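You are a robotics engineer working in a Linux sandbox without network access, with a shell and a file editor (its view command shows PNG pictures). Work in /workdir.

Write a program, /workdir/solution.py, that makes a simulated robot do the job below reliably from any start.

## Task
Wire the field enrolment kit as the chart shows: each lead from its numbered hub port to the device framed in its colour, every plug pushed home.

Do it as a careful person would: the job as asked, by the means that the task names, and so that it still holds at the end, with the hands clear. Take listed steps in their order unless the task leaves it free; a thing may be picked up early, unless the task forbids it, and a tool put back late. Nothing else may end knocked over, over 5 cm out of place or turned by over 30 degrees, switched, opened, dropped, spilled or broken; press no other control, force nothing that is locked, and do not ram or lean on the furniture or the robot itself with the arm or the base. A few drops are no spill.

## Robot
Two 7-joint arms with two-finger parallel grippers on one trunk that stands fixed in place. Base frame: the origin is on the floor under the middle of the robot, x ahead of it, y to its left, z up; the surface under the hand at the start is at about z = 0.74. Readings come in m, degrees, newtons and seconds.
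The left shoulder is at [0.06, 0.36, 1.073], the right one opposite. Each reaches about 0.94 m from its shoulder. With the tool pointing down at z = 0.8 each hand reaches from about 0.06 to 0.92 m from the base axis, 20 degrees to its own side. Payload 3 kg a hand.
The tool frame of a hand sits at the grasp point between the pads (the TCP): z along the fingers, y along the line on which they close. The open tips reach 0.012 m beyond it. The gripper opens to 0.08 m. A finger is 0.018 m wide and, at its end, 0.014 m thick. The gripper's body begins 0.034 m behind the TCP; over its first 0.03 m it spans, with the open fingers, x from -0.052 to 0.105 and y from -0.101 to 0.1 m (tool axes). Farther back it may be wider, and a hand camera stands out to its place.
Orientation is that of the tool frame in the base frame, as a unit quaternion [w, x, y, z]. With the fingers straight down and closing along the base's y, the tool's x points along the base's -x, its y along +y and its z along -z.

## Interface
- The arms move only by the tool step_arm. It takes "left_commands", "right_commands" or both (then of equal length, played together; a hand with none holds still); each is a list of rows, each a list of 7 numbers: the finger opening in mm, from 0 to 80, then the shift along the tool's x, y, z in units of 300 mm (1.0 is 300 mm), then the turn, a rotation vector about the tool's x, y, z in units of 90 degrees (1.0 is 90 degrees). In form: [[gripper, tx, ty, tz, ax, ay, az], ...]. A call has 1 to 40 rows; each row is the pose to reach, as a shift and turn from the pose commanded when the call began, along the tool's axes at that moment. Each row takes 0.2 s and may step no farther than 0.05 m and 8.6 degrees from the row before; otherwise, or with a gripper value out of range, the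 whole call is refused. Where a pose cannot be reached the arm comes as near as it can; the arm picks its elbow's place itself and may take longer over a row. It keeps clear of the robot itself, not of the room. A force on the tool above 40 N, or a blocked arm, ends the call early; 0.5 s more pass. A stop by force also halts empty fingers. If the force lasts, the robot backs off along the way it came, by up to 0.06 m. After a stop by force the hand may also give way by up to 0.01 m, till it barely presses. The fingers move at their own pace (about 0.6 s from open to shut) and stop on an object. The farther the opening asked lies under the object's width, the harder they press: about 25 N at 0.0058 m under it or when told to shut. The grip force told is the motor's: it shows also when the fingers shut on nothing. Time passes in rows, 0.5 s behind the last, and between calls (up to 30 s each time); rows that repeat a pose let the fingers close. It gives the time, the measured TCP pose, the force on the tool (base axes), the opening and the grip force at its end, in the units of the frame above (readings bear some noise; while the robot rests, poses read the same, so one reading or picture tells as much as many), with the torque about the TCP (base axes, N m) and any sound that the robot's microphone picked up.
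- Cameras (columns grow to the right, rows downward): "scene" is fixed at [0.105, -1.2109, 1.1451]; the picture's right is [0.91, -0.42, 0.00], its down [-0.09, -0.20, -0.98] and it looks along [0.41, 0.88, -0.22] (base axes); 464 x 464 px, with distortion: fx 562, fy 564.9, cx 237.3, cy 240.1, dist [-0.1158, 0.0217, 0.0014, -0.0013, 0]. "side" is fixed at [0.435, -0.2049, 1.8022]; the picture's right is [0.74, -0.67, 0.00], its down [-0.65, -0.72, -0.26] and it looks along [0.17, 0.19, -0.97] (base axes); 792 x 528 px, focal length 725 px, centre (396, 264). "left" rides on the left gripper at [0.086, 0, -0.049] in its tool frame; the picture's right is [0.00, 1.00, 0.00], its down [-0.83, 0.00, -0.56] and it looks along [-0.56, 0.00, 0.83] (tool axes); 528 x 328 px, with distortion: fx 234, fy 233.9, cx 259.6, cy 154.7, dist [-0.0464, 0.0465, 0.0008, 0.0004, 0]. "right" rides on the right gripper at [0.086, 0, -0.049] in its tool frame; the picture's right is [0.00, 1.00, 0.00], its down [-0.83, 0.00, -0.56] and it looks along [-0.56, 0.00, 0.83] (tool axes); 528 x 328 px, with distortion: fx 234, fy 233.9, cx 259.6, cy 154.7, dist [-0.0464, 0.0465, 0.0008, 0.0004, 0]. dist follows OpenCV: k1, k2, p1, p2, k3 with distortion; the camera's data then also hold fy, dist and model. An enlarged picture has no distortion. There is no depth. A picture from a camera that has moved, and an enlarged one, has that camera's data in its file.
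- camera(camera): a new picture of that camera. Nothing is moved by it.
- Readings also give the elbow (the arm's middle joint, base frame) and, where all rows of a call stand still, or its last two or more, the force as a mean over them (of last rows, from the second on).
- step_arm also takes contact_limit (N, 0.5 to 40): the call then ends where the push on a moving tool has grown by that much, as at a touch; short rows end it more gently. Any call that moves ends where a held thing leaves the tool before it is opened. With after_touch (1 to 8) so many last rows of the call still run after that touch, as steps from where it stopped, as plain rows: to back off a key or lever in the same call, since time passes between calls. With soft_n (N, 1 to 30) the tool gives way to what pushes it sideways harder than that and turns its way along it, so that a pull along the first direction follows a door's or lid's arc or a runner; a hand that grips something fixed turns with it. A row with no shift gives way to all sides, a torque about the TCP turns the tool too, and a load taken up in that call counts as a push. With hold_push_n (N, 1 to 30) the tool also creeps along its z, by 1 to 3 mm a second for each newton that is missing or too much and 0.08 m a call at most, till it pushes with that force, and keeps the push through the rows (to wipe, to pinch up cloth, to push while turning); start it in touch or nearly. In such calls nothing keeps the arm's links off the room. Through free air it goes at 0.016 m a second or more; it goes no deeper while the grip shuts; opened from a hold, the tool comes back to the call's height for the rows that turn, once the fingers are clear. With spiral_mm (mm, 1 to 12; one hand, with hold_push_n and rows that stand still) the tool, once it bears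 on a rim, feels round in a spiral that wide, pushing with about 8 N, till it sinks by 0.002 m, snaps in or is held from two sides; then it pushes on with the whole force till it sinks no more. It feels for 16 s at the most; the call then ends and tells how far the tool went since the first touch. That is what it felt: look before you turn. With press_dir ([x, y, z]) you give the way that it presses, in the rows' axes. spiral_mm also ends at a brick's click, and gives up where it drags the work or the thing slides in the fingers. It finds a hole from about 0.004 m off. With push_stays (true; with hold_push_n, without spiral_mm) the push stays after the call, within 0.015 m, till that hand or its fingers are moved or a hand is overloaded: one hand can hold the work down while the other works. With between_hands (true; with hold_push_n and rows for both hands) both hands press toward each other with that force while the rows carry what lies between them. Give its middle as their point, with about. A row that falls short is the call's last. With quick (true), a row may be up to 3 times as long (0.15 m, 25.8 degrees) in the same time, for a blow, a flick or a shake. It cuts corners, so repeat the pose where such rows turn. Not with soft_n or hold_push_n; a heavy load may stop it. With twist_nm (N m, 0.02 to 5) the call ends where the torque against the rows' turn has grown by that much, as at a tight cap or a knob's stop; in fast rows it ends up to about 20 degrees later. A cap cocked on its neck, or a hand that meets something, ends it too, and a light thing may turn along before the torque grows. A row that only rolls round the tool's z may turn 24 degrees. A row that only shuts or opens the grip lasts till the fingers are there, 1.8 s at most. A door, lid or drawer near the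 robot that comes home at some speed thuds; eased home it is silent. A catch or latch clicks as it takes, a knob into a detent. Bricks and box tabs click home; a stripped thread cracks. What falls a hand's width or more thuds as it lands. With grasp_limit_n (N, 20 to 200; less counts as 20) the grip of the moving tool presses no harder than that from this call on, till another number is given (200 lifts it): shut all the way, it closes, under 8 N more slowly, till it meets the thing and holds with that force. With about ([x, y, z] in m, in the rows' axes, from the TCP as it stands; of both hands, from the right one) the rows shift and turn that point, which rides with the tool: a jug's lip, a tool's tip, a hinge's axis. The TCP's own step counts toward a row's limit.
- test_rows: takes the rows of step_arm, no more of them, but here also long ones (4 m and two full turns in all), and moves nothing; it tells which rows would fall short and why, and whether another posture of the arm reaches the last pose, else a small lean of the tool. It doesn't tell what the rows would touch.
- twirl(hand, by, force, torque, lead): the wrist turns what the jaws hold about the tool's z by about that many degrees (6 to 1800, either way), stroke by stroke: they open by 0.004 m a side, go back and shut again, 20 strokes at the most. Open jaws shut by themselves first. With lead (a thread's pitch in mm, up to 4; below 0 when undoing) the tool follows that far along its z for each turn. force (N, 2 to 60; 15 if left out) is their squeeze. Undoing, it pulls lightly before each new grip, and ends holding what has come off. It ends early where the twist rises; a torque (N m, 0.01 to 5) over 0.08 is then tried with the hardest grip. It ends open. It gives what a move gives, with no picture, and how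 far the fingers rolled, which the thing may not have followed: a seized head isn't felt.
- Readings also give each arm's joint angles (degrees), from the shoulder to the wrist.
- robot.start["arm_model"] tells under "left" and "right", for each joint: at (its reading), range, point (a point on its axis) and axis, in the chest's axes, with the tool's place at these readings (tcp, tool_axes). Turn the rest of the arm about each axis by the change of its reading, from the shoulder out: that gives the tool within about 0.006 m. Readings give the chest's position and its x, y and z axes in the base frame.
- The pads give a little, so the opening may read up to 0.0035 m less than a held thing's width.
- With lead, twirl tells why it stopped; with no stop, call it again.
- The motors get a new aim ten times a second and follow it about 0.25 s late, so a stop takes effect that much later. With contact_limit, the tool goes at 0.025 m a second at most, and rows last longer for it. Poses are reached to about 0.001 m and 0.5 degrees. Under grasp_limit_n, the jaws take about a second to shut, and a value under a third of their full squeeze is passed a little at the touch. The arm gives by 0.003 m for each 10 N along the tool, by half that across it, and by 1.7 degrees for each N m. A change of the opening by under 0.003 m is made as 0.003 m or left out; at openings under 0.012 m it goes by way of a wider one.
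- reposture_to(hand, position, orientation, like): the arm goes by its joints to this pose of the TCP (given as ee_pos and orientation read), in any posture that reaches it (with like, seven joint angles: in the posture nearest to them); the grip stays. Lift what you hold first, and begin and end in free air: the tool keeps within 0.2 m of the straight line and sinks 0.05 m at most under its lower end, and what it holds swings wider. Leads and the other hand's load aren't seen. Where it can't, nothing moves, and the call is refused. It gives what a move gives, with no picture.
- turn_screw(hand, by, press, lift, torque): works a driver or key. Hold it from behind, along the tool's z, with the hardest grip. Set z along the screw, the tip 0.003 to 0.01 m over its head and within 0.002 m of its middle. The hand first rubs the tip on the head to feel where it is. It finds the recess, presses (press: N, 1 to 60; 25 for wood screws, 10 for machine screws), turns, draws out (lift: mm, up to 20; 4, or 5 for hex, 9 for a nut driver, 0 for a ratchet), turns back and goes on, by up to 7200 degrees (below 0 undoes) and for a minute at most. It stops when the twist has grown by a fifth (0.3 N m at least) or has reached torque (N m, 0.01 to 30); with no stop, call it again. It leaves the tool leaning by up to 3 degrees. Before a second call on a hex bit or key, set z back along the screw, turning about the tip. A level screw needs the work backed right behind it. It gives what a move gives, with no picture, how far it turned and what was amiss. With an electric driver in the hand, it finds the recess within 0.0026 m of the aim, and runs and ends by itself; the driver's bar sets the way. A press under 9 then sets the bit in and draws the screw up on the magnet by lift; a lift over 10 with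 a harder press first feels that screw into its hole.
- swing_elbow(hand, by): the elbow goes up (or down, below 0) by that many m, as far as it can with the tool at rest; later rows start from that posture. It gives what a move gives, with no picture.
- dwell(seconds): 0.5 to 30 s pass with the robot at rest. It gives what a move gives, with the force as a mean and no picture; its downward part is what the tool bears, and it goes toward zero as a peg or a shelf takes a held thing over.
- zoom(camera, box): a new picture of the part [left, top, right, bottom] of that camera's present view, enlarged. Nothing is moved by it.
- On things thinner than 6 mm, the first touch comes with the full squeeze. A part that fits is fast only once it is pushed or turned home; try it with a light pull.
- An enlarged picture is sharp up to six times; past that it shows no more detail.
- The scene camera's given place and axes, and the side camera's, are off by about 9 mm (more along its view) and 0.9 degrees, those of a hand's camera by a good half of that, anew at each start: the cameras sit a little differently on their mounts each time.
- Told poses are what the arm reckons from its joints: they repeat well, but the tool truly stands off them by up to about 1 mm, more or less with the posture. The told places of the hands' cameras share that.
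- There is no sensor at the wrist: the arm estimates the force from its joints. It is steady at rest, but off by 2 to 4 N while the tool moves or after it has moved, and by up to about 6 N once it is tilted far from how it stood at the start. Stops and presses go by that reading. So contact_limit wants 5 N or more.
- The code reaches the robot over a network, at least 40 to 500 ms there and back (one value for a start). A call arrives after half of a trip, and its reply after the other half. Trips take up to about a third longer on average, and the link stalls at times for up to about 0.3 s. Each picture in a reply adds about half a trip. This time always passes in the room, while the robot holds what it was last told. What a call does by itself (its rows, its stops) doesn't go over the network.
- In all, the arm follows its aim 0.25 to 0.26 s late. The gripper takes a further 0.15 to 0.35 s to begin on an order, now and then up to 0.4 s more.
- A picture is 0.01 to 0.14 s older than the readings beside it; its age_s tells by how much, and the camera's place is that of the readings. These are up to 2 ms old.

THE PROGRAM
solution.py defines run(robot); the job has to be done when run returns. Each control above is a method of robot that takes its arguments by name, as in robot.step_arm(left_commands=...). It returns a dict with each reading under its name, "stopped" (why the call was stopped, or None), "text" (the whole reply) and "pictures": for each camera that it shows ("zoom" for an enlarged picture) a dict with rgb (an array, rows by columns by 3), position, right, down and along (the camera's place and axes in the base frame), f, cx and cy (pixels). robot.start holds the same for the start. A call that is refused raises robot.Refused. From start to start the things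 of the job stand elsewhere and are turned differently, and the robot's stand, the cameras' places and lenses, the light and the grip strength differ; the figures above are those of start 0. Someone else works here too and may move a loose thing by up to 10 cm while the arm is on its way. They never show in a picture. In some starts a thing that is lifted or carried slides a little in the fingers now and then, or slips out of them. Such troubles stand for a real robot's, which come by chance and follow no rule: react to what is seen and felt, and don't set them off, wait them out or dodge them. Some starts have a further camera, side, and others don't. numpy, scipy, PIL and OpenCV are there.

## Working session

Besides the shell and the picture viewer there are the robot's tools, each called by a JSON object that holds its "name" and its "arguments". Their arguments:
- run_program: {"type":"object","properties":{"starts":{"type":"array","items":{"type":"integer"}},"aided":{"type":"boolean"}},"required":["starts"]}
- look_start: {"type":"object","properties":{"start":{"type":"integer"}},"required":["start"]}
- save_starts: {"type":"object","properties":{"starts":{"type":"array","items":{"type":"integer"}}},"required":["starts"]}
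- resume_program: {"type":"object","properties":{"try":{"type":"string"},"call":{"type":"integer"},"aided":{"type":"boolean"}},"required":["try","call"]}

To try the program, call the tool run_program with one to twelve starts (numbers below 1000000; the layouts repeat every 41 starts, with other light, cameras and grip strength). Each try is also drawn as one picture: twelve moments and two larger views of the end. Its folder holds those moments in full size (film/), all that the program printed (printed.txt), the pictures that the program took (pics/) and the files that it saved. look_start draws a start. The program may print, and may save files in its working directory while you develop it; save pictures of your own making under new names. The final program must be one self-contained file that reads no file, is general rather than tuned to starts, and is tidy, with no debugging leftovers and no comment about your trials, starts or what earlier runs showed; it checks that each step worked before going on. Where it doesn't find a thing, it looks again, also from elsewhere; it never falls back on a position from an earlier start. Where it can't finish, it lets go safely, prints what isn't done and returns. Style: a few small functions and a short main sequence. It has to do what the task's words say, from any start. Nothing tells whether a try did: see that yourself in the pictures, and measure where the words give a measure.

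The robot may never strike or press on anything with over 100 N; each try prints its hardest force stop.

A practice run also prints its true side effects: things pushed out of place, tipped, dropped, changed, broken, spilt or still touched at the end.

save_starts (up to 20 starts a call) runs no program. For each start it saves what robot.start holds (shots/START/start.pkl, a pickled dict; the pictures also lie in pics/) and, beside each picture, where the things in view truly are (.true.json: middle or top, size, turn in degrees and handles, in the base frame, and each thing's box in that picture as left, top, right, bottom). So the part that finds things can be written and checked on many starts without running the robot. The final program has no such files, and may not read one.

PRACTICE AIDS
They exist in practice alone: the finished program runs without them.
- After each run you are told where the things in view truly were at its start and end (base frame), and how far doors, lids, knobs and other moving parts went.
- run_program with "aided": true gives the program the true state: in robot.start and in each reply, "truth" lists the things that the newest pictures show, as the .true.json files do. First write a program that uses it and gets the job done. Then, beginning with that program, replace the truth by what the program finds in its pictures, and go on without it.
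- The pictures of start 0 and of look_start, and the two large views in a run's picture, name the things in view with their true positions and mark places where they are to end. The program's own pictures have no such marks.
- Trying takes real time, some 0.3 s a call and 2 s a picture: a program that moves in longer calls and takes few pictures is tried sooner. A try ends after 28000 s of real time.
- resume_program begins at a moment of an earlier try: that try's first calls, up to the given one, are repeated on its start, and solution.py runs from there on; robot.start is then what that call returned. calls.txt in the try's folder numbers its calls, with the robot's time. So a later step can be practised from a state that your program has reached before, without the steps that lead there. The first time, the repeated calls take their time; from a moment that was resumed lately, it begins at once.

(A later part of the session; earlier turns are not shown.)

```bash
cd /workdir && cat src/c_scene.py
```

```text
# ---------------------------------------------------------------- seeing the leads

def nearest_colour(tint, centre):
    """The index in KINDS of the vivid colour that lies in the same direction from this centre as a tint, or -1."""
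    turns = np.stack([np.abs(np.angle((tint - centre) * np.conj(kind.tint - centre))) if name != "white"
                      else np.full(tint.shape, np.inf) for name, kind in KINDS.items()])
    return np.where(turns.min(0) < 0.6, turns.argmin(0), -1)


def lead_masks(top, table):
    """For each colour, how surely (0 to 1) each pixel of a top view shows that lead."""
    tint, light = chroma(top, table)
    white, strength = KINDS["white"].tint, np.abs(tint)
    bare = ((strength < 0.16) & (light > 0.3)).astype(np.float32)[..., None]
    share = cv2.blur(bare, (51, 51))
    faint, bright = chroma(top, (cv2.blur(top * bare, (51, 51)) + 0.02 * table) / (share[..., None] + 0.02))
    # A thin cord's tint is mixed with the table's, and that of a plug's glossy top with white.
    plain = np.where(light > 0.15, nearest_colour(tint, 0), -1)
    vivid = (strength > 0.17) | ((faint.real > 0.05) & (faint.imag < -0.02) & (bright > 0.95))
    glossy = np.where((light > 0.3) & vivid & (np.abs(tint - white) > 0.2), nearest_colour(tint, white), -1)
    masks = {name: cv2.morphologyEx(np.uint8(glossy == index), cv2.MORPH_OPEN, np.ones((7, 7)))
             for index, name in enumerate(KINDS)}
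    plain[np.any(list(masks.values()), 0)] = -1
    for index, (name, kind) in enumerate(KINDS.items()):
        masks[name] = np.maximum(masks[name], np.clip((strength / abs(kind.tint) - 0.4) / 0.3, 0, 1) * (plain == index))
    masks["white"] = (np.clip((-faint.real - 0.06) / 0.07, 0, 1) * np.clip((bright - 0.85) / 0.25, 0, 1)
                      * (strength < 0.48) * (np.abs(tint.imag) < 0.11) * (share > 0.2))
    return masks


def along(plug, forward, sideways):
    """Points (x, y) given ahead of and to the left of a plug's middle."""
    cos, sin = direction(plug.heading)
    return np.stack([plug.x + forward * cos - sideways * sin, plug.y + forward * sin + sideways * cos], -1)


class Scene:
    """A map of the table in front of the kit, in millimetres: a mask for each lead, and the loose plugs."""

    def __init__(self, xs=(-0.34, -0.002), ys=(-0.58, 0.58)):
        self.points = mesh(np.arange(*xs, 0.001), np.arange(*ys, 0.001), 0.0055)
        self.masks = {name: np.zeros(self.points.shape[:2], np.float32) for name in KINDS}
        self.seen_from = np.full(self.points.shape[:2], np.inf)
        self.plugs = []

    def read(self, mask, points):
        index = np.moveaxis((points - self.points[0, 0, :2]) / 0.001, -1, 0)
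        return ndimage.map_coordinates(mask, index, order=1)

    def others(self, colour):
        return np.max([mask for name, mask in self.masks.items() if name != colour], 0)

    def without(self, plug):
        rest = copy.copy(self)
        rest.plugs = [other for other in self.plugs if other != plug]
        return rest

    def add(self, view):
        top = view.sample(self.points)
        visible = ndimage.minimum_filter(top.sum(2), 5) > 0
        distance = np.where(visible, np.linalg.norm(self.points - view.origin, axis=-1), np.inf)
        closer, self.seen_from = distance < self.seen_from, np.minimum(distance, self.seen_from)
        for name, mask in lead_masks(top, table_colour(view)).items():
            mask = (mask * visible).astype(np.float32)
            self.masks[name][closer] = mask[closer]
            self.plugs += self.find_plugs(name, mask, view)
        kept = []
        for plug in sorted(self.plugs, key=lambda each: -each.score):
            if all(np.hypot(plug.x - other.x, plug.y - other.y) > (0.024 if plug.colour == other.colour else 0.008)
                   for other in kept):
                kept.append(plug)
        self.plugs = kept
        return self

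    def find_plugs(self, colour, mask, view):
        bulk = cv2.GaussianBlur(mask, (0, 0), 4.0)
        peaks = np.argwhere((bulk == cv2.dilate(bulk, np.ones((21, 21)))) & (bulk > 0.55))
        peaks = sorted(peaks, key=lambda peak: -bulk[tuple(peak)])[:8]
        kind = KINDS[colour]
        plugs = [self.fit_plug(colour, mask, view, *self.points[tuple(peak)][:2], *section)
                 for peak in peaks for section in ((kind.width, kind.height), (kind.height, kind.width))]
        return [plug for plug in plugs if plug.score > 0.6 and plug.x > TABLE_EDGE]

    def fit_plug(self, colour, mask, view, x, y, width, height):
        """Fit the outline of a plug's body, with the cord leaving it at the back, to a lead's mask."""
        slant = (np.array([x, y]) - view.origin[:2]) / view.origin[2]
        smear, unit, heading = slant * (height / 2 - 0.001), np.linspace(-1, 1, 5), 0.0
        for reach, swing, count in ((0.009, 180, 37), (0.003, 12, 9), (0.001, 3, 7)):
            shifts = np.linspace(-reach, reach, 7)
            trials = mesh(x + shifts, y + shifts, heading + np.linspace(-swing, swing, count)).reshape(-1, 3)
            plugs = Plug(colour, *trials.T[..., None], 0)
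            cos, sin = direction(plugs.heading)
            long = HALF_BODY + np.abs(smear[0] * cos + smear[1] * sin)
            wide = width / 2 + np.abs(smear[1] * cos - smear[0] * sin)

            def mean(forward, sideways):
                return self.read(mask, along(plugs, forward, sideways)).mean(1)

            def edges(gap):
                ends = np.array([-0.36, 0.36]) * width
                return (mean(0.011 * unit, wide + gap) + mean(0.011 * unit, -wide - gap)
                        + 0.4 * mean(long + gap, ends) + mean(-long - gap, ends)) / 3.4

            boot = mean(-long - 0.004 + 0.002 * unit, 0.0) - mean(long + 0.004 + 0.002 * unit, 0.0)
            cord = mean(-0.030 + 0.008 * unit, 0.0) - mean(0.034 + 0.006 * unit, 0.0)
            scores = (0.55 * edges(-0.0015) + 0.25 * mean(0.012 * unit, 0.0) - 0.6 * edges(0.002)
                      + 0.05 * boot + 0.14 * cord + 0.01 * np.sign(y) * sin[:, 0])
            farther = mean(-0.052, np.linspace(-0.015, 0.015, 11)) - mean(0.052, np.linspace(-0.015, 0.015, 11))
            best = np.argmax(scores + 0.3 * farther)
            x, y, heading = trials[best]
        return Plug(colour, *([x, y] - slant * (height / 2 - self.points[0, 0, 2])), wrap(heading), scores[best])

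    def overhang(self, colour):
        """Stand-ins for a plug that hangs over the table's edge: the place where its cord leaves the table, if any."""
        seen = self.points[(self.masks[colour] > 0.5) & (self.points[..., 0] > TABLE_EDGE)][:, :2]
        rim = seen[seen[:, 0] < TABLE_EDGE + 0.008]
        if len(rim) < 20:
            return []
        place = rim[np.argsort(rim[:, 1])[len(rim) // 2]]
        outward = place - seen[np.linalg.norm(seen - place, axis=1) < 0.05].mean(0)
        return [Plug(colour, *place, bearing(outward), UNSEEN)]

    def trace(self, plug, length=0.16):
        """Points every 4 mm along the cord behind a plug."""
        points, heading = [along(plug, -0.024, 0.0)], plug.heading + 180
        across = np.linspace(-0.006, 0.006, 13)
        while len(points) * 0.004 < length:
            ahead = Plug(plug.colour, *points[-1], heading, 0)
            weight = self.read(self.masks[plug.colour], along(ahead, 0.004, across))
            offset = weight @ across / (weight.sum() + 0.5)
            points.append(along(ahead, 0.004, offset))
            heading += 0.3 * np.degrees(offset / 0.004)
        return np.array(points)


def sees_plug_in(view, colour, y):
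    """Whether a plug of this colour stands out from the socket at y."""
    kind = KINDS[colour]
    top = mesh(np.linspace(-0.027, -0.009, 10), y + np.linspace(-0.3, 0.3, 5) * kind.width, PORT_Z + kind.height / 2)
    tint, light = chroma(view.sample(top), table_colour(view))
    alike = (np.abs(tint - kind.tint) < 0.33) & (light > (0.9 if colour == "white" else 0.42))
    return np.sum(alike.mean(1) > 0.7) >= 4


def edge_contrast(view, points, step):
    """How sharply (0 to 1) the colour changes across these points, in the direction of the step."""
    sides = np.array([view.sample(points + step), view.sample(points - step)])
    change = np.log((sides[0] + 12) / (sides[1] + 12)) * (sides.sum(-1, keepdims=True) > 0).all(0)
    size = np.linalg.norm(change - 0.6 * change.mean(-1, keepdims=True), axis=-1)
    return np.minimum(size / 0.25, 0.85) + 0.15 * size / (size + 0.3)


def see_held(view, pivot, middle, kind):
    """By how much a held plug sits higher (m) and tips its nose up (degrees) about a pivot than it should."""
    view.rgb = cv2.GaussianBlur(view.rgb, (0, 0), 1.2)
    trials = mesh(np.arange(-0.007, 0.007, 0.00025), [-0.0012, 0.0, 0.0012], np.arange(-12, 60)).reshape(-1, 3)
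    lift, aside, tilt = trials.T
    cos, sin = direction(tilt)

    def line(forward, up):
        x, _, z = middle - pivot + [forward, 0, up]
        points = pivot + np.stack([x * cos - z * sin, aside, x * sin + z * cos + lift], -1)
        return points[:, None] + mesh(0.0, kind.width * np.array([-0.38, -0.31, 0.31, 0.38]), 0.0)

    def hues(points):
        shades = np.log(12 + view.sample(points))
        return shades - shades.mean(-1, keepdims=True)

    long, high, step = HALF_BODY - 0.0008, kind.height / 2 - 0.0003, np.array([0, 0, 0.0005])
    edges = edge_contrast(view, line(long, high), step) + edge_contrast(view, line(-long, -high), step)
    inside = hues(np.hstack([line(long, high - 0.001), line(0, high), line(-long, high), line(-long, 0),
                             line(-long, 0.001 - high)]))
    mottle = np.linalg.norm(inside.std(1), axis=-1)
    # Where the top is taken to be seen edge on, none of the plug's colour may show above it.
    own, above = inside.mean(1), hues(line(long, high + 0.0012)).mean(1)
    edge_on = np.radians(tilt) + np.arctan2(view.origin[2] - pivot[2], pivot[0] - view.origin[0]) < 0.1
    spill = edge_on * np.clip((own * above).sum(1) / ((own * own).sum(1) + 0.1) - 0.15, 0, 0.4)
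    best = np.argmax(edges.mean(1) - 2 * mottle - 2 * spill - 0.007 * np.abs(tilt) - 25 * np.abs(lift))
    return lift[best], tilt[best]
```

```bash
cd /workdir && sed -n 1,330p src/d_act.py
```

```text
# ---------------------------------------------------------------- the job's state

class Job:
    """The hands and the sockets' places and states. A socket is (colour, "hub" or "device")."""

    def __init__(self, hands, chart, devices):
        self.hands, self.chart = hands, chart
        self.sockets = {(colour, "hub"): y for colour, y in zip(chart, PORT_Y)}
        self.sockets.update({(colour, "device"): y for colour, y in devices.items()})
        self.approached, self.filled, self.pushed_home = set(), set(), set()
        self.attempts, self.moved, self.crooked = Counter(), Counter(), Counter()
        self.tried = {socket: Counter() for socket in self.sockets}

    def unfinished(self):
        return [socket for socket in self.sockets if socket not in self.filled & self.pushed_home]

    def loose_ends(self, colour):
        return 2 - sum(socket[0] == colour for socket in self.filled)

    def side(self, colour):
        return np.sign(self.sockets[colour, "device"])

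    def clearance(self, pose, opening):
        """The least distance (m) between a hand in this pose and the kit with its plugs."""
        span, unit = opening / 2 + 0.014, np.linspace(-1, 1, 21)
        outline = [mesh([-0.009, 0.009], span * unit, [0.012, -0.01]),
                   mesh([-0.020, 0.0, 0.020], 0.101 * unit, [-0.034, -0.05, -0.07, -0.09]),
                   mesh(-0.036 + 0.016 * unit, [-0.02, 0.0, 0.02], [-0.046, -0.06]),
                   mesh([0.06, 0.085, 0.105], [-0.03, 0.0, 0.03], [-0.04, -0.07]),
                   mesh([-0.048, 0.048], [-0.03, 0.0, 0.03], [-0.1, -0.12, -0.14, -0.16, -0.18, -0.2])]
        points = pose[:3] + np.vstack([part.reshape(-1, 3) for part in outline]) @ tool_axes(*pose[3:]).T
        blocks = [(0.0, 0.0, 0.16, HUB_HEIGHT)]
        blocks += [(0.0, y, 0.036, KINDS[colour].device) for (colour, end), y in self.sockets.items() if end != "hub"]
        blocks += [(-0.031, self.sockets[each], KINDS[each[0]].width / 2, PORT_Z + 0.0065) for each in self.filled]
        return min(np.max([front - points[:, 0], np.abs(points[:, 1] - y) - half, points[:, 2] - top], 0).min()
                   for front, y, half, top in blocks)


def survey(job):
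    """Map the leads and see which sockets are filled; look again from elsewhere while a plug is missing."""
    scene, job.filled = Scene(), set()
    first = 1 if min(job.hands, key=lambda hand: abs(hand.pose[1])).pose[1] > 0 else -1
    places = [(-0.165, 0.25 * first, 0.28), (-0.165, -0.25 * first, 0.28), (-0.14, 0.0, 0.24),
              (-0.11, 0.36, 0.2), (-0.11, -0.36, 0.2), (-0.24, 0.3, 0.24), (-0.24, -0.3, 0.24)]
    for count, place in enumerate(places):
        sure = [plug.colour for plug in scene.plugs if plug.score > 0.68] + list(filter(scene.overhang, KINDS))
        if count >= 2 and all(sure.count(colour) >= job.loose_ends(colour) for colour in KINDS):
            break
        pose = np.array([*place, 0, -15, 0])
        hand = max(job.hands, key=lambda each: each.spare_reach(pose))
        if travel(job, hand, pose, grip=80) or hand.off_by(pose) < 0.08:
            view = hand.look()
            scene.add(view)
            job.filled |= {socket for socket in job.approached if sees_plug_in(view, socket[0], job.sockets[socket])}
    ends = [[plug for plug in scene.plugs if plug.colour == colour] + scene.overhang(colour) for colour in KINDS]
    scene.plugs = [plug for colour, plugs in zip(KINDS, ends) for plug in plugs[:job.loose_ends(colour)]]
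    return scene


def make_way(job, hand, y):
    for other in job.hands:
        if other is not hand and other.side * (other.pose[1] - y) < 0.42:
            other.park()


def travel(job, hand, *poses, **options):
    """Move the empty hand over the kit and the leads to the first pose and on. Returns whether it got there."""
    goal = np.array(poses[0])
    make_way(job, hand, goal[1])
    for again in (False, True):
        if again or abs(hand.reading("joint angles")[2]) > 70:
            hand.unwind()
        height = max(0.125, min(hand.pose[2], goal[2]))
        hand.move([*hand.pose[:2], max(hand.pose[2], height)], [*goal[:2], max(goal[2], height), *goal[3:]], *poses,
                  hold=1, **options)
        if hand.off_by(poses[-1]) < 0.005:
            return True
    return False


# ---------------------------------------------------------------- picking up

# A hold: the hand's pitch, its place back from and left of a plug's middle, and its spin from the plug's heading.
Hold = namedtuple("Hold", "pitch back left spin cost")
Grasp = namedtuple("Grasp", "hand pose opening back left spin cost")
SOCKET_HOLDS = [Hold(pitch, back, 0.0, 0, cost) for pitch, back, cost in (
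    (14, 0.006, 0.0), (14, 0.010, 0.1), (23, 0.007, 0.1), (28, 0.010, 0.2), (32, 0.009, 0.25))]
# These only serve to lay a plug elsewhere: a pinch on its two end faces or across its corners, which gets at
# a plug right beside the kit, and holds from the front or on the cord.
HOLDS = SOCKET_HOLDS + [Hold(pitch, 0.0, -way * offset, 90 * way, 0.5 + 45 * offset + 0.012 * abs(pitch - 25))
                        for way in (1, -1) for pitch in (14, 20, 25, 32) for offset in (0.008, 0.0105, 0.013, 0.015)]
HOLDS += [Hold(pitch, 0.0, 0.0, way * spin, 1.3)
          for way in (1, -1) for pitch in (14, 22, 30) for spin in (25, 42, 138, 155)]
HOLDS += [Hold(14, back, 0.0, spin, 1.2 + abs(back) * 5)
          for back in (-0.009, 0.003, 0.044, 0.06, 0.076, 0.092) for spin in (0, 180)]
HOLDS += [Hold(pitch, back, 0.0, spin, 1.8)
          for pitch in (14, 22, 30) for back in (0.048, 0.072, 0.096) for spin in (35, -35, 145, -145)]


def on_cord(hold):
    return hold.back > HALF_BODY


def on_ends(hold):
    return abs(hold.spin) == 90


def fits_socket(hold):
    return hold.spin == 0 and 0.004 < hold.back < HALF_BODY


def on_sides(hold):
    return hold.spin % 180 == 0 and not on_cord(hold)


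def girth(hold, kind):
    return CORD_WIDTH if on_cord(hold) else np.abs(direction(hold.spin)) @ [kind.width, 2 * HALF_BODY]


def low_edge(pitch):
    """How far the fingertips' lowest edge lies under the TCP."""
    return direction(pitch) @ [0.012, 0.009]


def plugs_within(scene, frame, forward, sideways):
    """Whether a plug reaches into a box that is given ahead of and to both sides of a frame."""
    for plug in scene.plugs:
        kind = KINDS[plug.colour]
        outline = along(plug, np.linspace(-0.019, HALF_BODY + 0.6 * kind.tip, 14)[:, None],
                        np.linspace(-0.5, 0.5, 5) * kind.width).reshape(-1, 2)
        ahead, left = ((outline - [frame.x, frame.y]) @ turn("z", frame.heading)[:2, :2]).T
        if ((forward[0] < ahead) & (ahead < forward[1]) & (np.abs(left) < sideways)).any():
            return True
    return False


def pose_at(spot, grasp):
    """The hand's pose that lays the held plug on a spot."""
    yaw = grasp.pose[3] + wrap(spot.heading + grasp.spin - grasp.pose[3])
    return np.array([*along(spot, -grasp.back, grasp.left), grasp.pose[2], yaw, grasp.pose[4], 0])


def socket_pose(job, socket, grasp, gap=0.0):
    """The hand's pose with the held plug's body this far before its socket."""
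    rise = grasp.pose[2] - KINDS[socket[0]].height / 2
    return np.array([-gap - HALF_BODY - grasp.back, job.sockets[socket], PORT_Z + rise, 0, grasp.pose[4], 0])


def can_insert(job, socket, grasp):
    home = socket_pose(job, socket, grasp)
    return (fits_socket(grasp) and home[4] > 0 and grasp.hand.spare_reach(home) > -0.002
            and job.clearance(home, KINDS[socket[0]].width) > 0.001)


def hold_place(scene, plug, hold):
    """The hand's place and yaw for this hold."""
    if not on_cord(hold):
        return Plug(plug.colour, *along(plug, -hold.back, hold.left), plug.heading + hold.spin, 0)
    cord, index = scene.trace(plug), round((hold.back - 0.024) / 0.004)
    ahead = cord[index - 2] - cord[index + 2]
    return Plug(plug.colour, *cord[index], bearing(ahead) + hold.spin, 0)


def plan_hold(scene, cords, plug, hold):
    """The hand's place, its opening, the fingertips' height and the cost of the other cords there; or None."""
    kind, place, pads = KINDS[plug.colour], hold_place(scene, plug, hold), np.linspace(-0.007, 0.013, 10)[:, None]
    opening = girth(hold, kind) + (0.005 if hold.spin % 180 == 0 else 0.02 if on_cord(hold) else 0.007)
    reach, across = opening / 2 + 0.0145, np.linspace(-1, 1, 31)
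    if plugs_within(scene.without(plug), place, pads[[0, -1], 0], reach) or plug.score == UNSEEN and not on_cord(hold):
        return None
    if on_ends(hold):
        over = scene.read(cords, along(plug, 0.022 * across[:, None] - 0.011, 0.3 * kind.width * across)).mean()
        cos, sin = direction(hold.pitch)
        heel = abs(hold.left) - 0.006 + 0.009 * cos - 0.012 * sin
        return place, opening, kind.height - 0.0027 - heel * sin / cos, 20 * over
    under = scene.read(cords, along(place, pads, reach * across)).mean()
    over = scene.read(cords, along(place, pads, 0.3 * girth(hold, kind) * across)).mean()
    if on_cord(hold):
        return place, opening, 0.0005, 12 * under + 8 * over
    return place, opening, 0.004 if under > 0.02 else 0.001, 2 * under + 8 * over


def plan_grasps(job, scene, plug, socket, holds=HOLDS):
    """The ways to take this plug for this socket, the best first."""
    cords, grasps = scene.others(plug.colour), []
    drag = np.array([0, job.side(plug.colour) * cramp(job, socket, plug), 0, 0, 0, 0])
    for hold in holds:
        plan = plan_hold(scene, cords, plug, hold)
        for hand in job.hands if plan else ():
            place, opening, height, crowding = plan
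            yaw = wrap(place.heading + 45 * hand.side) - 45 * hand.side
            pose = np.array([place.x, place.y, height + low_edge(hold.pitch), yaw, hold.pitch, 0])
            if hand.spare_reach(pose) > 0 and job.clearance(pose, opening) > (0.001 if on_ends(hold) else 0.003):
                grasp = Grasp(hand, pose, opening, *hold[1:])
                spare = min(hand.spare_reach(socket_pose(job, socket, grasp)), hand.spare_reach(pose))
                tried = job.tried[socket][hand, hold.back, hold.spin]
                relay = fits_socket(grasp) and not can_insert(job, socket, grasp)
                strain = 0.008 * max(abs(yaw) - 120, 0) - 0.3 * spare - 5 * min(hand.spare_reach(pose + drag), 0)
                grasps.append(grasp._replace(cost=hold.cost + crowding + strain + 0.35 * tried + 0.9 * relay))
    return sorted(grasps, key=lambda grasp: grasp.cost)


def grips(hand, size, give=0.0017):
    """Whether the shut fingers hold something of this size."""
    return -give < hand.reading("opening") - size < give - 0.001


def holding(grasp, kind):
    least = girth(grasp, kind) if on_ends(grasp) or on_cord(grasp) else kind.height
    most = np.hypot(kind.width, kind.height) - 0.001 if on_sides(grasp) else girth(grasp, kind)
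    return least - 0.003 < grasp.hand.reading("opening") < most + 0.002


def look_closely(job, scene, plug, grasp):
    """Look at the plug from close by, if need be twice. Returns the best map of it and the plug, or None if gone."""
    hand, target = grasp.hand, [*(grasp.pose[:2] + [plug.x, plug.y]) / 2, 0.005]
    close = Scene((max(plug.x - 0.14, -0.37), min(plug.x + 0.14, -0.002)), (plug.y - 0.14, plug.y + 0.14))
    yaw, seen, looks = np.clip(grasp.pose[3], -100, 100), [], 0
    for pose in (aim(target, yaw, -15, 0.21), aim(target, yaw, 10, 0.22), aim(target, 0, 10, 0.22),
                 aim(target, 0, -30, 0.21)):
        if looks == 2 or (seen and seen[0].score > 0.85):
            break
        if pose[0] < 0 < hand.spare_reach(pose) and travel(job, hand, pose, grip=1000 * grasp.opening):
            seen = [each for each in close.add(hand.look([100, 5, 420, 235])).plugs
                    if each.colour == plug.colour and np.hypot(each.x - plug.x, each.y - plug.y) < 0.02]
            looks += 1
    if seen:
        return close, seen[0]
    body = along(plug, np.linspace(-0.01, 0.01, 5)[:, None], np.linspace(-0.004, 0.004, 3))
    gone = looks and plug.score != UNSEEN and close.read(close.masks[plug.colour], body).mean() < 0.3
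    return scene, None if gone else plug


def pick(job, grasp, kind):
    """Come down on the plug and take it. Returns the grasp as it came out, or None."""
    hand, above = grasp.hand, grasp.pose + [0, 0, 0.016, 0, 0, 0]
    if not travel(job, hand, above + [0, 0, 0.035, 0, 0, 0], grip=1000 * grasp.opening):
        return None
    hand.move(above, step=0.018, hold=1)
    if hand.off_by(above) < 0.003:
        hand.move(grasp.pose, step=0.004, contact_limit=7)
    if hand.off_by(grasp.pose) < (0.011 if on_ends(grasp) else 0.007):
        hand.shift(grip=0, hold=1, touching=True)
        if holding(grasp, kind):
            return grasp._replace(pose=hand.measured())
        hand.shift(grip=1000 * grasp.opening, hold=1)
    hand.shift(dz=0.06)
    return None


# ---------------------------------------------------------------- plugging in and laying down

def carry(job, hand, goal):
    """Take the held plug to a pose before the kit, by a way that lays the slack cord down without a twist."""
    start, across = hand.pose, goal[1] - hand.pose[1]
    make_way(job, hand, goal[1])
    bight = [min(start[0] + 0.25 * abs(across), -0.1), start[1] + 0.4 * across, 0.062, 0.4 * start[3]]
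    front = [np.clip(start[0], -0.16, -0.14), goal[1], 0.06, *goal[3:]]
    hand.move([*start[:2], 0.04], bight, front, goal + [-0.01, 0, 0.02, 0, 0, 0], goal, step=0.03, hold=1)
    return hand.off_by(goal) < 0.005


def regauge(job, socket, grasp):
    """The grasp, corrected by a picture of how the plug really sits between the fingers."""
    hand, kind = grasp.hand, KINDS[socket[0]]
    pose = hand.measured()
    pivot = pose[:3] + 0.008 * tool_axes(*pose[3:])[:, 2]
    middle = pose[:3] + [grasp.back, 0, kind.height / 2 - grasp.pose[2]]
    lift, tilt = see_held(hand.look([170, 195, 362, 314]), pivot, middle, kind)
    back, _, up = middle - pivot + turn("y", tilt) @ (pivot - pose[:3] + [0, 0, lift])
    level = grasp._replace(back=back, pose=np.array([*grasp.pose[:2], kind.height / 2 - up, 0, pose[4] - tilt, 0]))
    if abs(tilt) > (3 if can_insert(job, socket, level) else 6):
        return level
    return grasp._replace(pose=grasp.pose - [0, 0, lift + 0.02 * direction(tilt)[1], 0, 0, 0])


def push_home(hand, rim):
    """Push the plug ever harder until it snaps in, unless its tip stays on the socket's rim or it jams."""
    x = -np.inf
    for force in (16, 20, 24, 28, 31, 33, 34, 35, 35):
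        before, x = x, hand.measured()[0]
        if hand.snapped or (force > 24 and x < rim + 0.004) or (force > 33 and x < before + 0.0004):
            break
        hand.move([x + force / 3300], step=0.004, hold=1, touching=True)
    return hand.snapped


def let_go(hand, kind):
    hand.move(hand.measured()[:1], touching=True)
    hand.shift(grip=1000 * kind.width + 6, hold=1)
    hand.move(hand.pose[:3] + [-0.004, 0, 0.02], hand.pose[:3] + [-0.02, 0, 0.06])


def plug_in(job, socket, grasp):
    """Carry the held plug to its socket and push it home. Returns the grasp as it is now."""
    hand, kind = grasp.hand, KINDS[socket[0]]
    job.approached.add(socket)
    arrived = carry(job, hand, socket_pose(job, socket, grasp, kind.tip + 0.022))
    for feel in (False, True):
        if not arrived or not grips(hand, kind.width):
            break
        grasp = regauge(job, socket, grasp)
        if not can_insert(job, socket, grasp):
            break
        rim, hand.snapped = socket_pose(job, socket, grasp, kind.tip), False
        hand.move(rim - [0.012, 0, 0, 0, 0, 0], rim - [0.005, 0, 0, 0, 0, 0], hold=1)
        hand.move(socket_pose(job, socket, grasp), step=0.002, contact_limit=7)
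        if feel:
            hand.shift(hold=9, hold_push_n=18, spiral_mm=4, press_dir=tool_axes(*hand.pose[3:])[0].tolist())
            hand.pose = hand.measured()
        if push_home(hand, rim[0]):
            let_go(hand, kind)
            job.pushed_home.add(socket)
            break
        hand.move([rim[0] - 0.008], rim - [0.022, 0, 0, 0, 0, 0], step=0.01, hold=1)
    return grasp


def reseat(job, socket):
    """Take hold of a plug that sits in its socket without having been heard to snap in, and push it home."""
    kind = KINDS[socket[0]]
    job.filled.remove(socket)
    for hand, pitch in itertools.product(job.hands, (14, 23, 29)):
        grasp = Grasp(hand, np.array([0, 0, 0.001 + low_edge(pitch), 0, pitch, 0]), 0, 0.009, 0, 0, 0)
        pose = socket_pose(job, socket, grasp, 0.002)
        if can_insert(job, socket, grasp) and travel(job, hand, pose + [-0.004, 0, 0.03, 0, 0, 0],
                                                     grip=1000 * kind.width + 6):
            hand.move(pose, step=0.004, contact_limit=7)
            hand.shift(grip=0, hold=1, touching=True)
```

```bash
cd /workdir && sed -n 331,800p src/d_act.py
```

```text
            if grips(hand, kind.width):
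                hand.snapped = False
                push_home(hand, -np.inf)
                job.pushed_home.add(socket)
            return let_go(hand, kind)


def far_end(job, scene, plug):
    """Where the other end of this plug's lead is, and whether it is plugged in."""
    for socket in job.filled:
        if socket[0] == plug.colour:
            return np.array([-2 * HALF_BODY, job.sockets[socket]]), True
    ends = [[other.x, other.y] for other in scene.plugs if other.colour == plug.colour and other != plug]
    return np.array(ends[0] if ends else scene.trace(plug, CORD_SPAN)[-1]), False


def cramp(job, socket, plug):
    """How far a loose plug lies from where no cord will fall on it. While its hub end is loose, a lead is to lie
    stretched out from before the hub to its device's side; after that, its plug beyond the nearer devices."""
    (colour, end), side = socket, job.side(socket[0])
    if end == "hub":
        return np.clip(abs(plug.y) - 0.04, 0, 0.04)
    if (colour, "hub") not in job.filled:
        return max(SPREAD_Y - side * plug.y, 0.0)
    nearer = [side * y for other, y in job.sockets.items()
              if other[1] == "device" and other not in job.filled and 0 < side * y < abs(job.sockets[socket])]
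    return max(max(nearer, default=-1) + 0.06 - max(-0.15 - plug.x, 0) - side * plug.y, 0.0)


def easy_to_take(job, scene, spot, socket):
    """Whether a plug on this spot can be taken straight to its socket, even if its cord turns it a little."""
    return all(any(can_insert(job, socket, grasp) for grasp in plan_grasps(job, scene, turned, socket, SOCKET_HOLDS))
               for turned in (spot._replace(heading=spot.heading + swing) for swing in (-15, 15)))


def rolling_poses(spot):
    """The hand's poses that turn a plug on this spot about its cord, with the fingertips on its two ends."""
    kind, yaw = KINDS[spot.colour], wrap(2 * spot.heading + 180) / 2
    centre = [*along(spot, kind.tip / 2, 0.0), kind.width / 2]
    return [np.array([*(centre - 0.0166 * tool_axes(yaw, pitch)[:, 2]), yaw, pitch, 0])
            for pitch in np.linspace(34, -40, 11)]


def can_roll(job, hand, spot):
    return all(hand.spare_reach(pose) > 0 and job.clearance(pose, 0.053) > 0.03 for pose in rolling_poses(spot)[::5])


def lane_for(job, scene, plug, socket):
    """The x at which to lay a plug: its own, or for a device end one that leaves room for those nearer the kit."""
    side = job.side(plug.colour)
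    nearer = {other.colour for other in scene.plugs if job.side(other.colour) == side and side * other.y > 0.1
              and other.x > plug.x}
    return min(plug.x, -0.118 - 0.045 * len(nearer)) if socket[1] == "device" else plug.x


def rate_spots(job, scene, plug, socket, grasp, stretch):
    """The spots on which the held plug could be laid, each after its cost, the cheapest first."""
    (anchor, plugged), lane, spots = far_end(job, scene, plug), lane_for(job, scene, plug, socket), []
    cords, unit = scene.others(plug.colour), np.linspace(-1, 1, 13)
    taut = CORD_SPAN if stretch else np.hypot(plug.x - anchor[0], plug.y - anchor[1])
    for x, y in itertools.product(np.arange(-0.262, -0.11, 0.009), np.linspace(-SPREAD_Y, SPREAD_Y, 71)):
        span, outward = np.linalg.norm([x, y] - anchor), bearing([x, y] - anchor)
        if (plugged and span > CORD_SPAN) or np.hypot(x - plug.x, y - plug.y) < 0.03:
            continue
        headings = {np.clip(plug.heading, -most, most) for most in (100, 75, 50)} | {np.clip(outward, -100, 100)}
        for heading in {outward} if stretch else headings:
            spot = Plug(plug.colour, x, y, heading, 0)
            under = scene.read(cords, along(spot, 0.03 * unit[:, None], 0.026 * unit)).mean(0)
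            way = (0.6 * np.linalg.norm(pose_at(spot, grasp)[:2] - grasp.hand.pose[:2]) + 2.5 * abs(x - lane)
                   + 0.003 * abs(wrap(heading - plug.heading)))
            lie = ((4 if stretch else 1) * max(taut - span, 0) + 3 * max(span - CORD_SPAN - 0.045, 0)
                   + 0.004 * max(abs(wrap(heading - outward)) - 60, 0) * (span > 0.4))
            place = under.mean() + 3 * under[3:10].mean() + 8 * cramp(job, socket, spot) + 2 * max(-0.22 - x, 0)
            spots.append((way + lie + place, spot))
    return sorted(spots)


def free_spot(job, scene, plug, socket, grasp, stretch):
    """A spot for the held plug where it is easy to take again; if asked, to roll over with its cord stretched."""
    best = (np.inf, plug)
    for cost, spot in rate_spots(job, scene, plug, socket, grasp, stretch):
        if cost >= best[0]:
            break
        pose = pose_at(spot, grasp)
        if (grasp.hand.spare_reach(pose) > 0 and job.clearance(pose, grasp.opening) > 0.003
                and not plugs_within(scene, spot, (-0.036 - grasp.back, 0.05 if stretch else 0.036), 0.032)):
            cost += 0.4 * (stretch and not can_roll(job, grasp.hand, spot))
            best = min(best, (cost + 0.8 * (not easy_to_take(job, scene, spot, socket)), spot))
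    return best[1]


def roll_flat(hand, spot, way):
    """Pinch the plug that lies on its side on this spot by its ends, roll it over one way or the other and let go."""
    poses, up = rolling_poses(spot)[::way], np.array([0, 0, 1, 0, 0, 0])
    opening = 1000 * (2 * HALF_BODY + KINDS[spot.colour].tip) + 10
    hand.move(poses[0] + 0.03 * up, poses[0] + 0.012 * up, grip=opening, step=0.02, hold=1)
    hand.move(poses[0], step=0.004, contact_limit=7)
    if hand.off_by(poses[0]) < 0.006:
        hand.shift(grip=0, hold=1, touching=True)
        if hand.reading("opening") > 0.025:
            hand.move(*(pose + 0.004 * up for pose in poses), hold=1, contact_limit=15)
            hand.shift(dz=-0.007, step=0.004, contact_limit=7)
        hand.shift(grip=opening, hold=2)
    hand.shift(dz=0.04)


def lay_down(job, scene, plug, socket, grasp):
    """Lay the held plug on a free spot. One that lay on its side is rolled flat there, with its cord stretched."""
    hand, (x, y, z) = grasp.hand, grasp.hand.pose[:3]
    grasp = grasp._replace(pose=np.array([*grasp.pose[:3], hand.pose[3], max(grasp.pose[4], -20), 0]))
    crooked = on_sides(grasp) and not grips(hand, KINDS[plug.colour].width)
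    job.crooked[socket] += crooked
    on_side = crooked and (hand.reading("opening") < KINDS[plug.colour].width or job.crooked[socket] > 1)
    pose = pose_at(free_spot(job, scene, plug, socket, grasp, on_side), grasp)
    make_way(job, hand, pose[1])
    passes_cords = any(min(y, pose[1]) - 0.03 < job.sockets[each] < max(y, pose[1]) + 0.03 for each in job.filled)
    clear, high = (-0.115, pose[2] + 0.05) if passes_cords else (-0.08, pose[2] + 0.03)
    if not hand.move([x - 0.002, y, max(z, high - 0.012)], [min(x, clear), y, high], [*pose[:2], high, *pose[3:]],
                     step=0.02, contact_limit=12):
        back = [min(x, clear), y] - hand.pose[:2]
        hand.shift(*back * 0.04 / max(np.linalg.norm(back), 0.04), step=0.01, contact_limit=12)
    hand.move([*hand.pose[:2], pose[2]], step=0.004, contact_limit=7)
    hand.shift(grip=1000 * grasp.opening + 4, hold=3)
    heading = hand.pose[3] - grasp.spin
    spot = Plug(plug.colour, *(hand.pose[:2] + grasp.back * direction(heading)), heading, 0)
    hand.shift(dz=0.06)
    if on_side and can_roll(job, hand, spot):
        roll_flat(hand, spot, -(-1) ** job.crooked[socket])
```

```bash
cd /workdir && cat src/e_plan.py; cat src/xdev.py; cat b.sh ed.py
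```

```text
# ---------------------------------------------------------------- the order of work

def loose_plugs(job, scene):
    """The loose plug for each empty socket: of a lead's two, the one on the device's side goes to the device."""
    plugs = {}
    for colour in KINDS:
        ends = sorted((plug for plug in scene.plugs if plug.colour == colour),
                      key=lambda plug: plug.y * job.side(colour))
        plugs.update(zip([(colour, end) for end in ("hub", "device") if (colour, end) not in job.filled], ends))
    return plugs


def harm(job, first, second):
    """How badly a lead that goes into the hub first will lie on the loose hub end of another, or hook its cord."""
    port, other_port = job.sockets[first.colour, "hub"], job.sockets[second.colour, "hub"]
    crosses = np.clip((second.x + 0.03 - min(first.x, -0.15)) / 0.06, 0, 1)
    covers = np.clip((0.065 - abs(second.y - port - 0.02 * job.side(first.colour))) / 0.04, 0, 1)
    hooks = (job.side(second.colour) * np.diff([second.y, port, other_port]) > 0).all()
    return crosses * (1.5 * covers + hooks * (0.5 + 13 * abs(other_port - port))) + 0.05 * (abs(port) < abs(other_port))


def work_order(job, scene):
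    """The hub's ports in the order that does least harm, then the devices from the hub outward."""
    plugs = [plug for socket, plug in loose_plugs(job, scene).items() if socket[1] == "hub"]
    harms = {pair: harm(job, *pair) for pair in itertools.permutations(plugs, 2)}
    best = min(itertools.permutations(plugs), key=lambda order: sum(map(harms.get, itertools.combinations(order, 2))))
    ports = [(plug.colour, "hub") for plug in best]
    return sorted(job.unfinished(), key=lambda socket: (socket[1] == "device", ports.index(socket) if socket in ports
                                                        else -1, abs(job.sockets[socket])))


def handle(job, scene, plug, socket, planned, insert):
    """Take a plug and plug it in if that is asked and the hold allows it; else lay it where it is easier to take."""
    kind, (close, seen) = KINDS[plug.colour], look_closely(job, scene, plug, planned)
    grasp = seen and min(plan_grasps(job, close, seen, socket), default=None,
                         key=lambda each: each.cost + 0.2 * (each.hand is not planned.hand))
    chosen, tried = grasp or planned, job.tried[socket]
    tried[chosen.hand, chosen.back, chosen.spin] += 1
    job.pushed_home.discard(socket)
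    grasp = grasp and pick(job, grasp, kind)
    if grasp is None:
        return
    for hold in tried:
        tried[hold] /= 2
    if insert and grips(grasp.hand, kind.width) and can_insert(job, socket, grasp):
        grasp = plug_in(job, socket, grasp)
    if socket not in job.pushed_home and grasp.hand.reading("opening") > 0.002:
        lay_down(job, scene.without(plug), seen, socket, grasp)


def in_the_way(job, socket, other, plug):
    """Whether the loose plug for another socket had better be moved before this socket is filled."""
    below = other != socket and plug.x > -0.07 and abs(plug.y - job.sockets[socket]) < 0.06
    leeway = 0.045 if (other[0], "hub") not in job.filled else 0.025 if socket[1] == "device" else np.inf
    return below or plug.x < TABLE_EDGE + 0.013 or cramp(job, other, plug) > leeway


def make_room(job, scene, socket):
    """Move one plug that is in the way: first from the table's edge, then device ends from the far lanes to the near.
    Returns whether there was one."""
    for other, plug in sorted(loose_plugs(job, scene).items(),
                              key=lambda item: (item[1].x > TABLE_EDGE + 0.013, item[0][1], item[1].x)):
        if in_the_way(job, socket, other, plug) and job.moved[other, socket[1]] < 3:
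            for grasp in plan_grasps(job, scene, plug, other)[:1]:
                if grasp.cost < 2:
                    job.moved[other, socket[1]] += 1
                    handle(job, scene, plug, other, grasp, False)
                    return True
    return False


def advance(job, scene, socket):
    """One attempt to bring a plug nearer to being home in this socket. Returns whether there was anything to try."""
    plugs = loose_plugs(job, scene)
    if socket in job.filled:
        reseat(job, socket)
    elif socket in plugs:
        near = [each for each, plug in plugs.items()
                if np.hypot(plug.x - plugs[socket].x, plug.y - plugs[socket].y) < 0.055]
        ways = [(each, grasp) for each in near for grasp in plan_grasps(job, scene, plugs[each], each)]
        if not ways:
            return False
        each, grasp = min(ways, key=lambda way: way[1].cost + 1.5 * (way[0] != socket))
        handle(job, scene, plugs[each], each, grasp, each == socket)
    else:
        return False
    job.attempts[socket] += 1
    return True


def wire(job):
    """Spread the leads out, then plug in the hub ends and the device ends; a stubborn one waits for the others."""
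    while True:
        scene = survey(job)
        todo = [socket for socket in work_order(job, scene) if job.attempts[socket] < MOST_ATTEMPTS]
        todo.sort(key=lambda socket: job.attempts[socket] // 6)
        if not any(make_room(job, scene, socket) or advance(job, scene, socket) for socket in todo):
            return


def prepare(robot, hands):
    """Find the hub, the chart and the devices. Returns the job, or None."""
    if not find_hub(robot, hands):
        return None
    hands = [hand for hand in hands if calibrate(take_turn(hands, hand))]
    chart = hands and read_chart(hands[-1])
    devices = chart and find_devices(hands)
    return Job(hands, chart, devices) if devices else None


def withdraw(hand):
    """Set down whatever the hand still holds and take it clear of the kit."""
    with contextlib.suppress(hand.robot.Refused):
        if hand.grip == 0 and hand.reading("opening") > 0.002:
            hand.move([min(hand.pose[0], -0.1)], [min(hand.pose[0], -0.1), hand.pose[1], 0.02], contact_limit=10)
            hand.shift(grip=30, hold=2)
        hand.park()


def run(robot):
    hands, job = [Hand(robot, "left"), Hand(robot, "right")], None
    try:
        job = prepare(robot, hands)
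        if job:
            wire(job)
    except robot.Refused as refusal:
        print("The robot refused a call:", refusal)
    for hand in hands:
        withdraw(hand)
    if job is None:
        print("Not done: the hub, its chart or the devices could not be made out; no lead is plugged in.")
        return
    for colour, end in job.unfinished():
        print(f"Not done: the {colour} lead is not home in its {end} socket.")

# ================================================================ dev
import time, pickle, inspect, base64
np.set_printoptions(suppress=True, linewidth=200, precision=4)
LIMIT = 4500
N = [0]; T0 = time.time(); G = {'t': 0}
def log(*a):
    with open('log.txt', 'a') as f: print('[%d t=%.0f r=%.0f]' % (N[0], G['t'], time.time() - T0), *a, file=f)
def mm(p): return '(' + ' '.join('%.1f' % (v * (1000 if i < 3 else 1)) for i, v in enumerate(p)) + ')'
def ps(p): return '%s(%.0f %.0f %.0f %.2f)' % (p.colour[:3], p.x * 1e3, p.y * 1e3, p.heading, p.score)
def js(h): return 'J' + str(h.reading('joint angles').round().astype(int).tolist()).replace(' ', '')
def truth(job, *cols):
    h = job.hands[0]; out = []
    for t in h.robot.truth or []:
        if 'plug' in t['name'] and (not cols or t['name'].split()[0] in cols):
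            c = turn('z', -h.frame[3]) @ (np.array(t['centre']) - h.frame[:3])
            out.append('%s%s y%.0f t%.0f' % (t['name'][:3], mm(c), wrap(t['yaw'] + 90), t['tilt']))
    log('TRUTH', '; '.join(out))
class Spy:
    def __init__(s, r):
        s.r = r; s.start = r.start; s.Refused = r.Refused; s.truth = r.start.get('truth')
    def __getattr__(s, k):
        f = getattr(s.r, k)
        def g(**kw):
            L = f(**kw); N[0] += 1; G['t'] = L.get('t', G['t'])
            if 'truth' in L and L['truth']: s.truth = L['truth']
            for l in L['text'].split('\n'):
                if not l.startswith(('t:', 'left_', 'right_', 'chest', 'left joints', 'right joints')) and 'stops so far' not in l and l.strip() and k in ('step_arm', 'reposture_to', 'swing_elbow') and 'as was asked' not in l and not l.startswith('done'):
                    log('      >', l[:150])
            return L
        return g
Hand.force = lambda s: turn("z", -s.frame[3]) @ s.reading("ft_force")
_look = Hand.look
def look(s, box=None):
    v = _look(s, box)
    pickle.dump((v.picture, s.frame, s.mount, s.name, s.measured(), s.robot.truth, G.get('ctx')), open('p%03d_%s.pkl' % (N[0], inspect.stack()[1].function), 'wb'))
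    return v
Hand.look = look
_move = Hand.move
def move(s, *w, **k):
    r = _move(s, *w, **k)
    if 'contact_limit' in k or 'hold_push_n' in k or k.get('touching') or not r:
        log('    ', s.name[0], 'to', mm(w[-1]), 'at', mm(s.measured()), 'F', s.force().round(0), 'op %.1f' % (1e3 * s.reading('opening')), '' if r else 'STOP')
    return r
Hand.move = move
def spy(name, before=None, after=None):
    f = globals()[name]
    def g(*a, **k):
        if name == 'survey' and time.time() - T0 > LIMIT: raise a[0].hands[0].robot.Refused('dev time limit')
        if before: log(name, before(*a, **k))
        r = f(*a, **k)
        if after: log(name, '->', after(r, *a))
        return r
    globals()[name] = g
def gs(g): return g and '%s %s b%.0f s%d c%.2f' % (g.hand.name[0], mm(g.pose), g.back * 1e3, g.spin, g.cost)
def _sv(r, job):
    G['job'] = job
    pickle.dump(dict(hands=[(h.name, h.frame, h.mount) for h in job.hands], chart=job.chart, sockets=job.sockets, done=job.filled & job.pushed_home, order=G.get('order'), plugs=[tuple(p) for p in r.plugs]), open('s%03d.pkl' % N[0], 'wb'))
    now = sorted(r.plugs, key=lambda p: (p.y < 0, -p.x)); old = G.get('plugs', []); G['plugs'] = now
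    same = lambda p, ps_: any(p.colour == q.colour and np.hypot(p.x - q.x, p.y - q.y) < 0.004 and abs(wrap(p.heading - q.heading)) < 8 for q in ps_)
    odd = [t for t in (job.hands[0].robot.truth or []) if 'plug' in t['name'] and 0.7475 < t['centre'][2] < 0.77]
    return '%d: ' % len(now) + ' '.join(ps(p) for p in now if not same(p, old)) + ''.join(' ^%s%.0f' % (t['name'][:3], (t['centre'][2] - .74) * 1e3) for t in odd)
spy('survey', None, _sv)
spy('calibrate', None, lambda r, h: (h.name, r, h.frame, h.mount))
spy('find_devices', None, lambda r, *a: r and {k: round(float(v) * 1e3, 1) for k, v in r.items()})
spy('read_chart', None, lambda r, *a: r)
spy('work_order', None, lambda r, *a: ' '.join(c[:3] for c, e in r if e == 'hub'))
spy('handle', lambda job, scene, plug, socket, g, ins: '%s %s %s %s' % (ps(plug), socket[1], gs(g), '' if ins else 'ASIDE'))
spy('look_closely', None, lambda r, job, sc, *a: r[1] and ps(r[1]) + (' SURVEY' if r[0] is sc else ''))
spy('pick', lambda job, g, kind: gs(g), lambda r, *a: 'ok' if r else 'MISS')
spy('plug_in', lambda job, socket, g: G.update(sock=socket) or socket, lambda r, job, socket, g: socket in job.pushed_home)
_rg = regauge
def regauge(job, socket, g):
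    G['ctx'] = (socket, g.pose, g.back, 0); return _rg(job, socket, g)
spy('see_held', None, lambda r, *a: 'lift %.1f tilt %.0f' % (r[0] * 1e3, r[1]))
spy('lay_down', lambda job, scene, plug, *a: ps(plug))
spy('free_spot', None, lambda r, *a: (ps(r), a[-1]))
_un = Hand.unwind
def unwind(s):
    a = js(s); _un(s); log('unwind', s.name, a, js(s))
Hand.unwind = unwind
spy('roll_flat', None, lambda r, h, k, way: way * 1e-3)
spy('reseat', lambda job, s: s)
STATE = None
MODE = None
_run = run
def run(robot):
    robot = Spy(robot)
    if STATE:
        st = pickle.loads(base64.b64decode(STATE)); N[0] = st['n']
        hands = []
        for name, frame, mount in st['hands']:
            h = Hand(robot, name); h.mount = mount; h.set_frame(frame); hands.append(h)
        job = Job(hands, st['chart'], {c: y for (c, e), y in st['sockets'].items() if e == 'device'}); job.pushed_home = set(st['done']); job.filled = set(st['done'])
        job.approached = set(st['done'])
        G['order'] = st['order']
        if 'experiment' in globals(): return experiment(job)
        wire(job)
        for h in job.hands: withdraw(h)
    else:
        _run(robot); job = G.get('job')
    log('DONE', job and job.unfinished()); print('DONE', job and job.unfinished())
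#!/bin/bash
cd /workdir; cat src/[a-f]_*.py "$@" > solution.py
def sub(f,a,b,n=1):
    f='src/'+{'a':'a_base','b':'b_kit','c':'c_scene','d':'d_act','e':'e_plan','x':'xdev'}[f]+'.py'
    s=open(f).read(); assert s.count(a)>=1,(f,a); assert n==0 or s.count(a)==n,(s.count(a),a); open(f,'w').write(s.replace(a,b))
def func(f,name,text):
    "replace a top-level function/class or a method"
    import re
    f='src/'+{'a':'a_base','b':'b_kit','c':'c_scene','d':'d_act','e':'e_plan','x':'xdev'}[f]+'.py'
    L=open(f).read().split('\n')
    i=[k for k,l in enumerate(L) if re.match(r'\s*(def|class) %s\b'%name,l)]; assert len(i)==1,(name,i); i=i[0]
    ind=len(L[i])-len(L[i].lstrip()); j=i+1
    while j<len(L) and (not L[j].strip() or len(L[j])-len(L[j].lstrip())>ind): j+=1
    while not L[j-1].strip(): j-=1
    L[i:j]=text.strip('\n').split('\n') if text.strip() else []
    open(f,'w').write('\n'.join(L))
```

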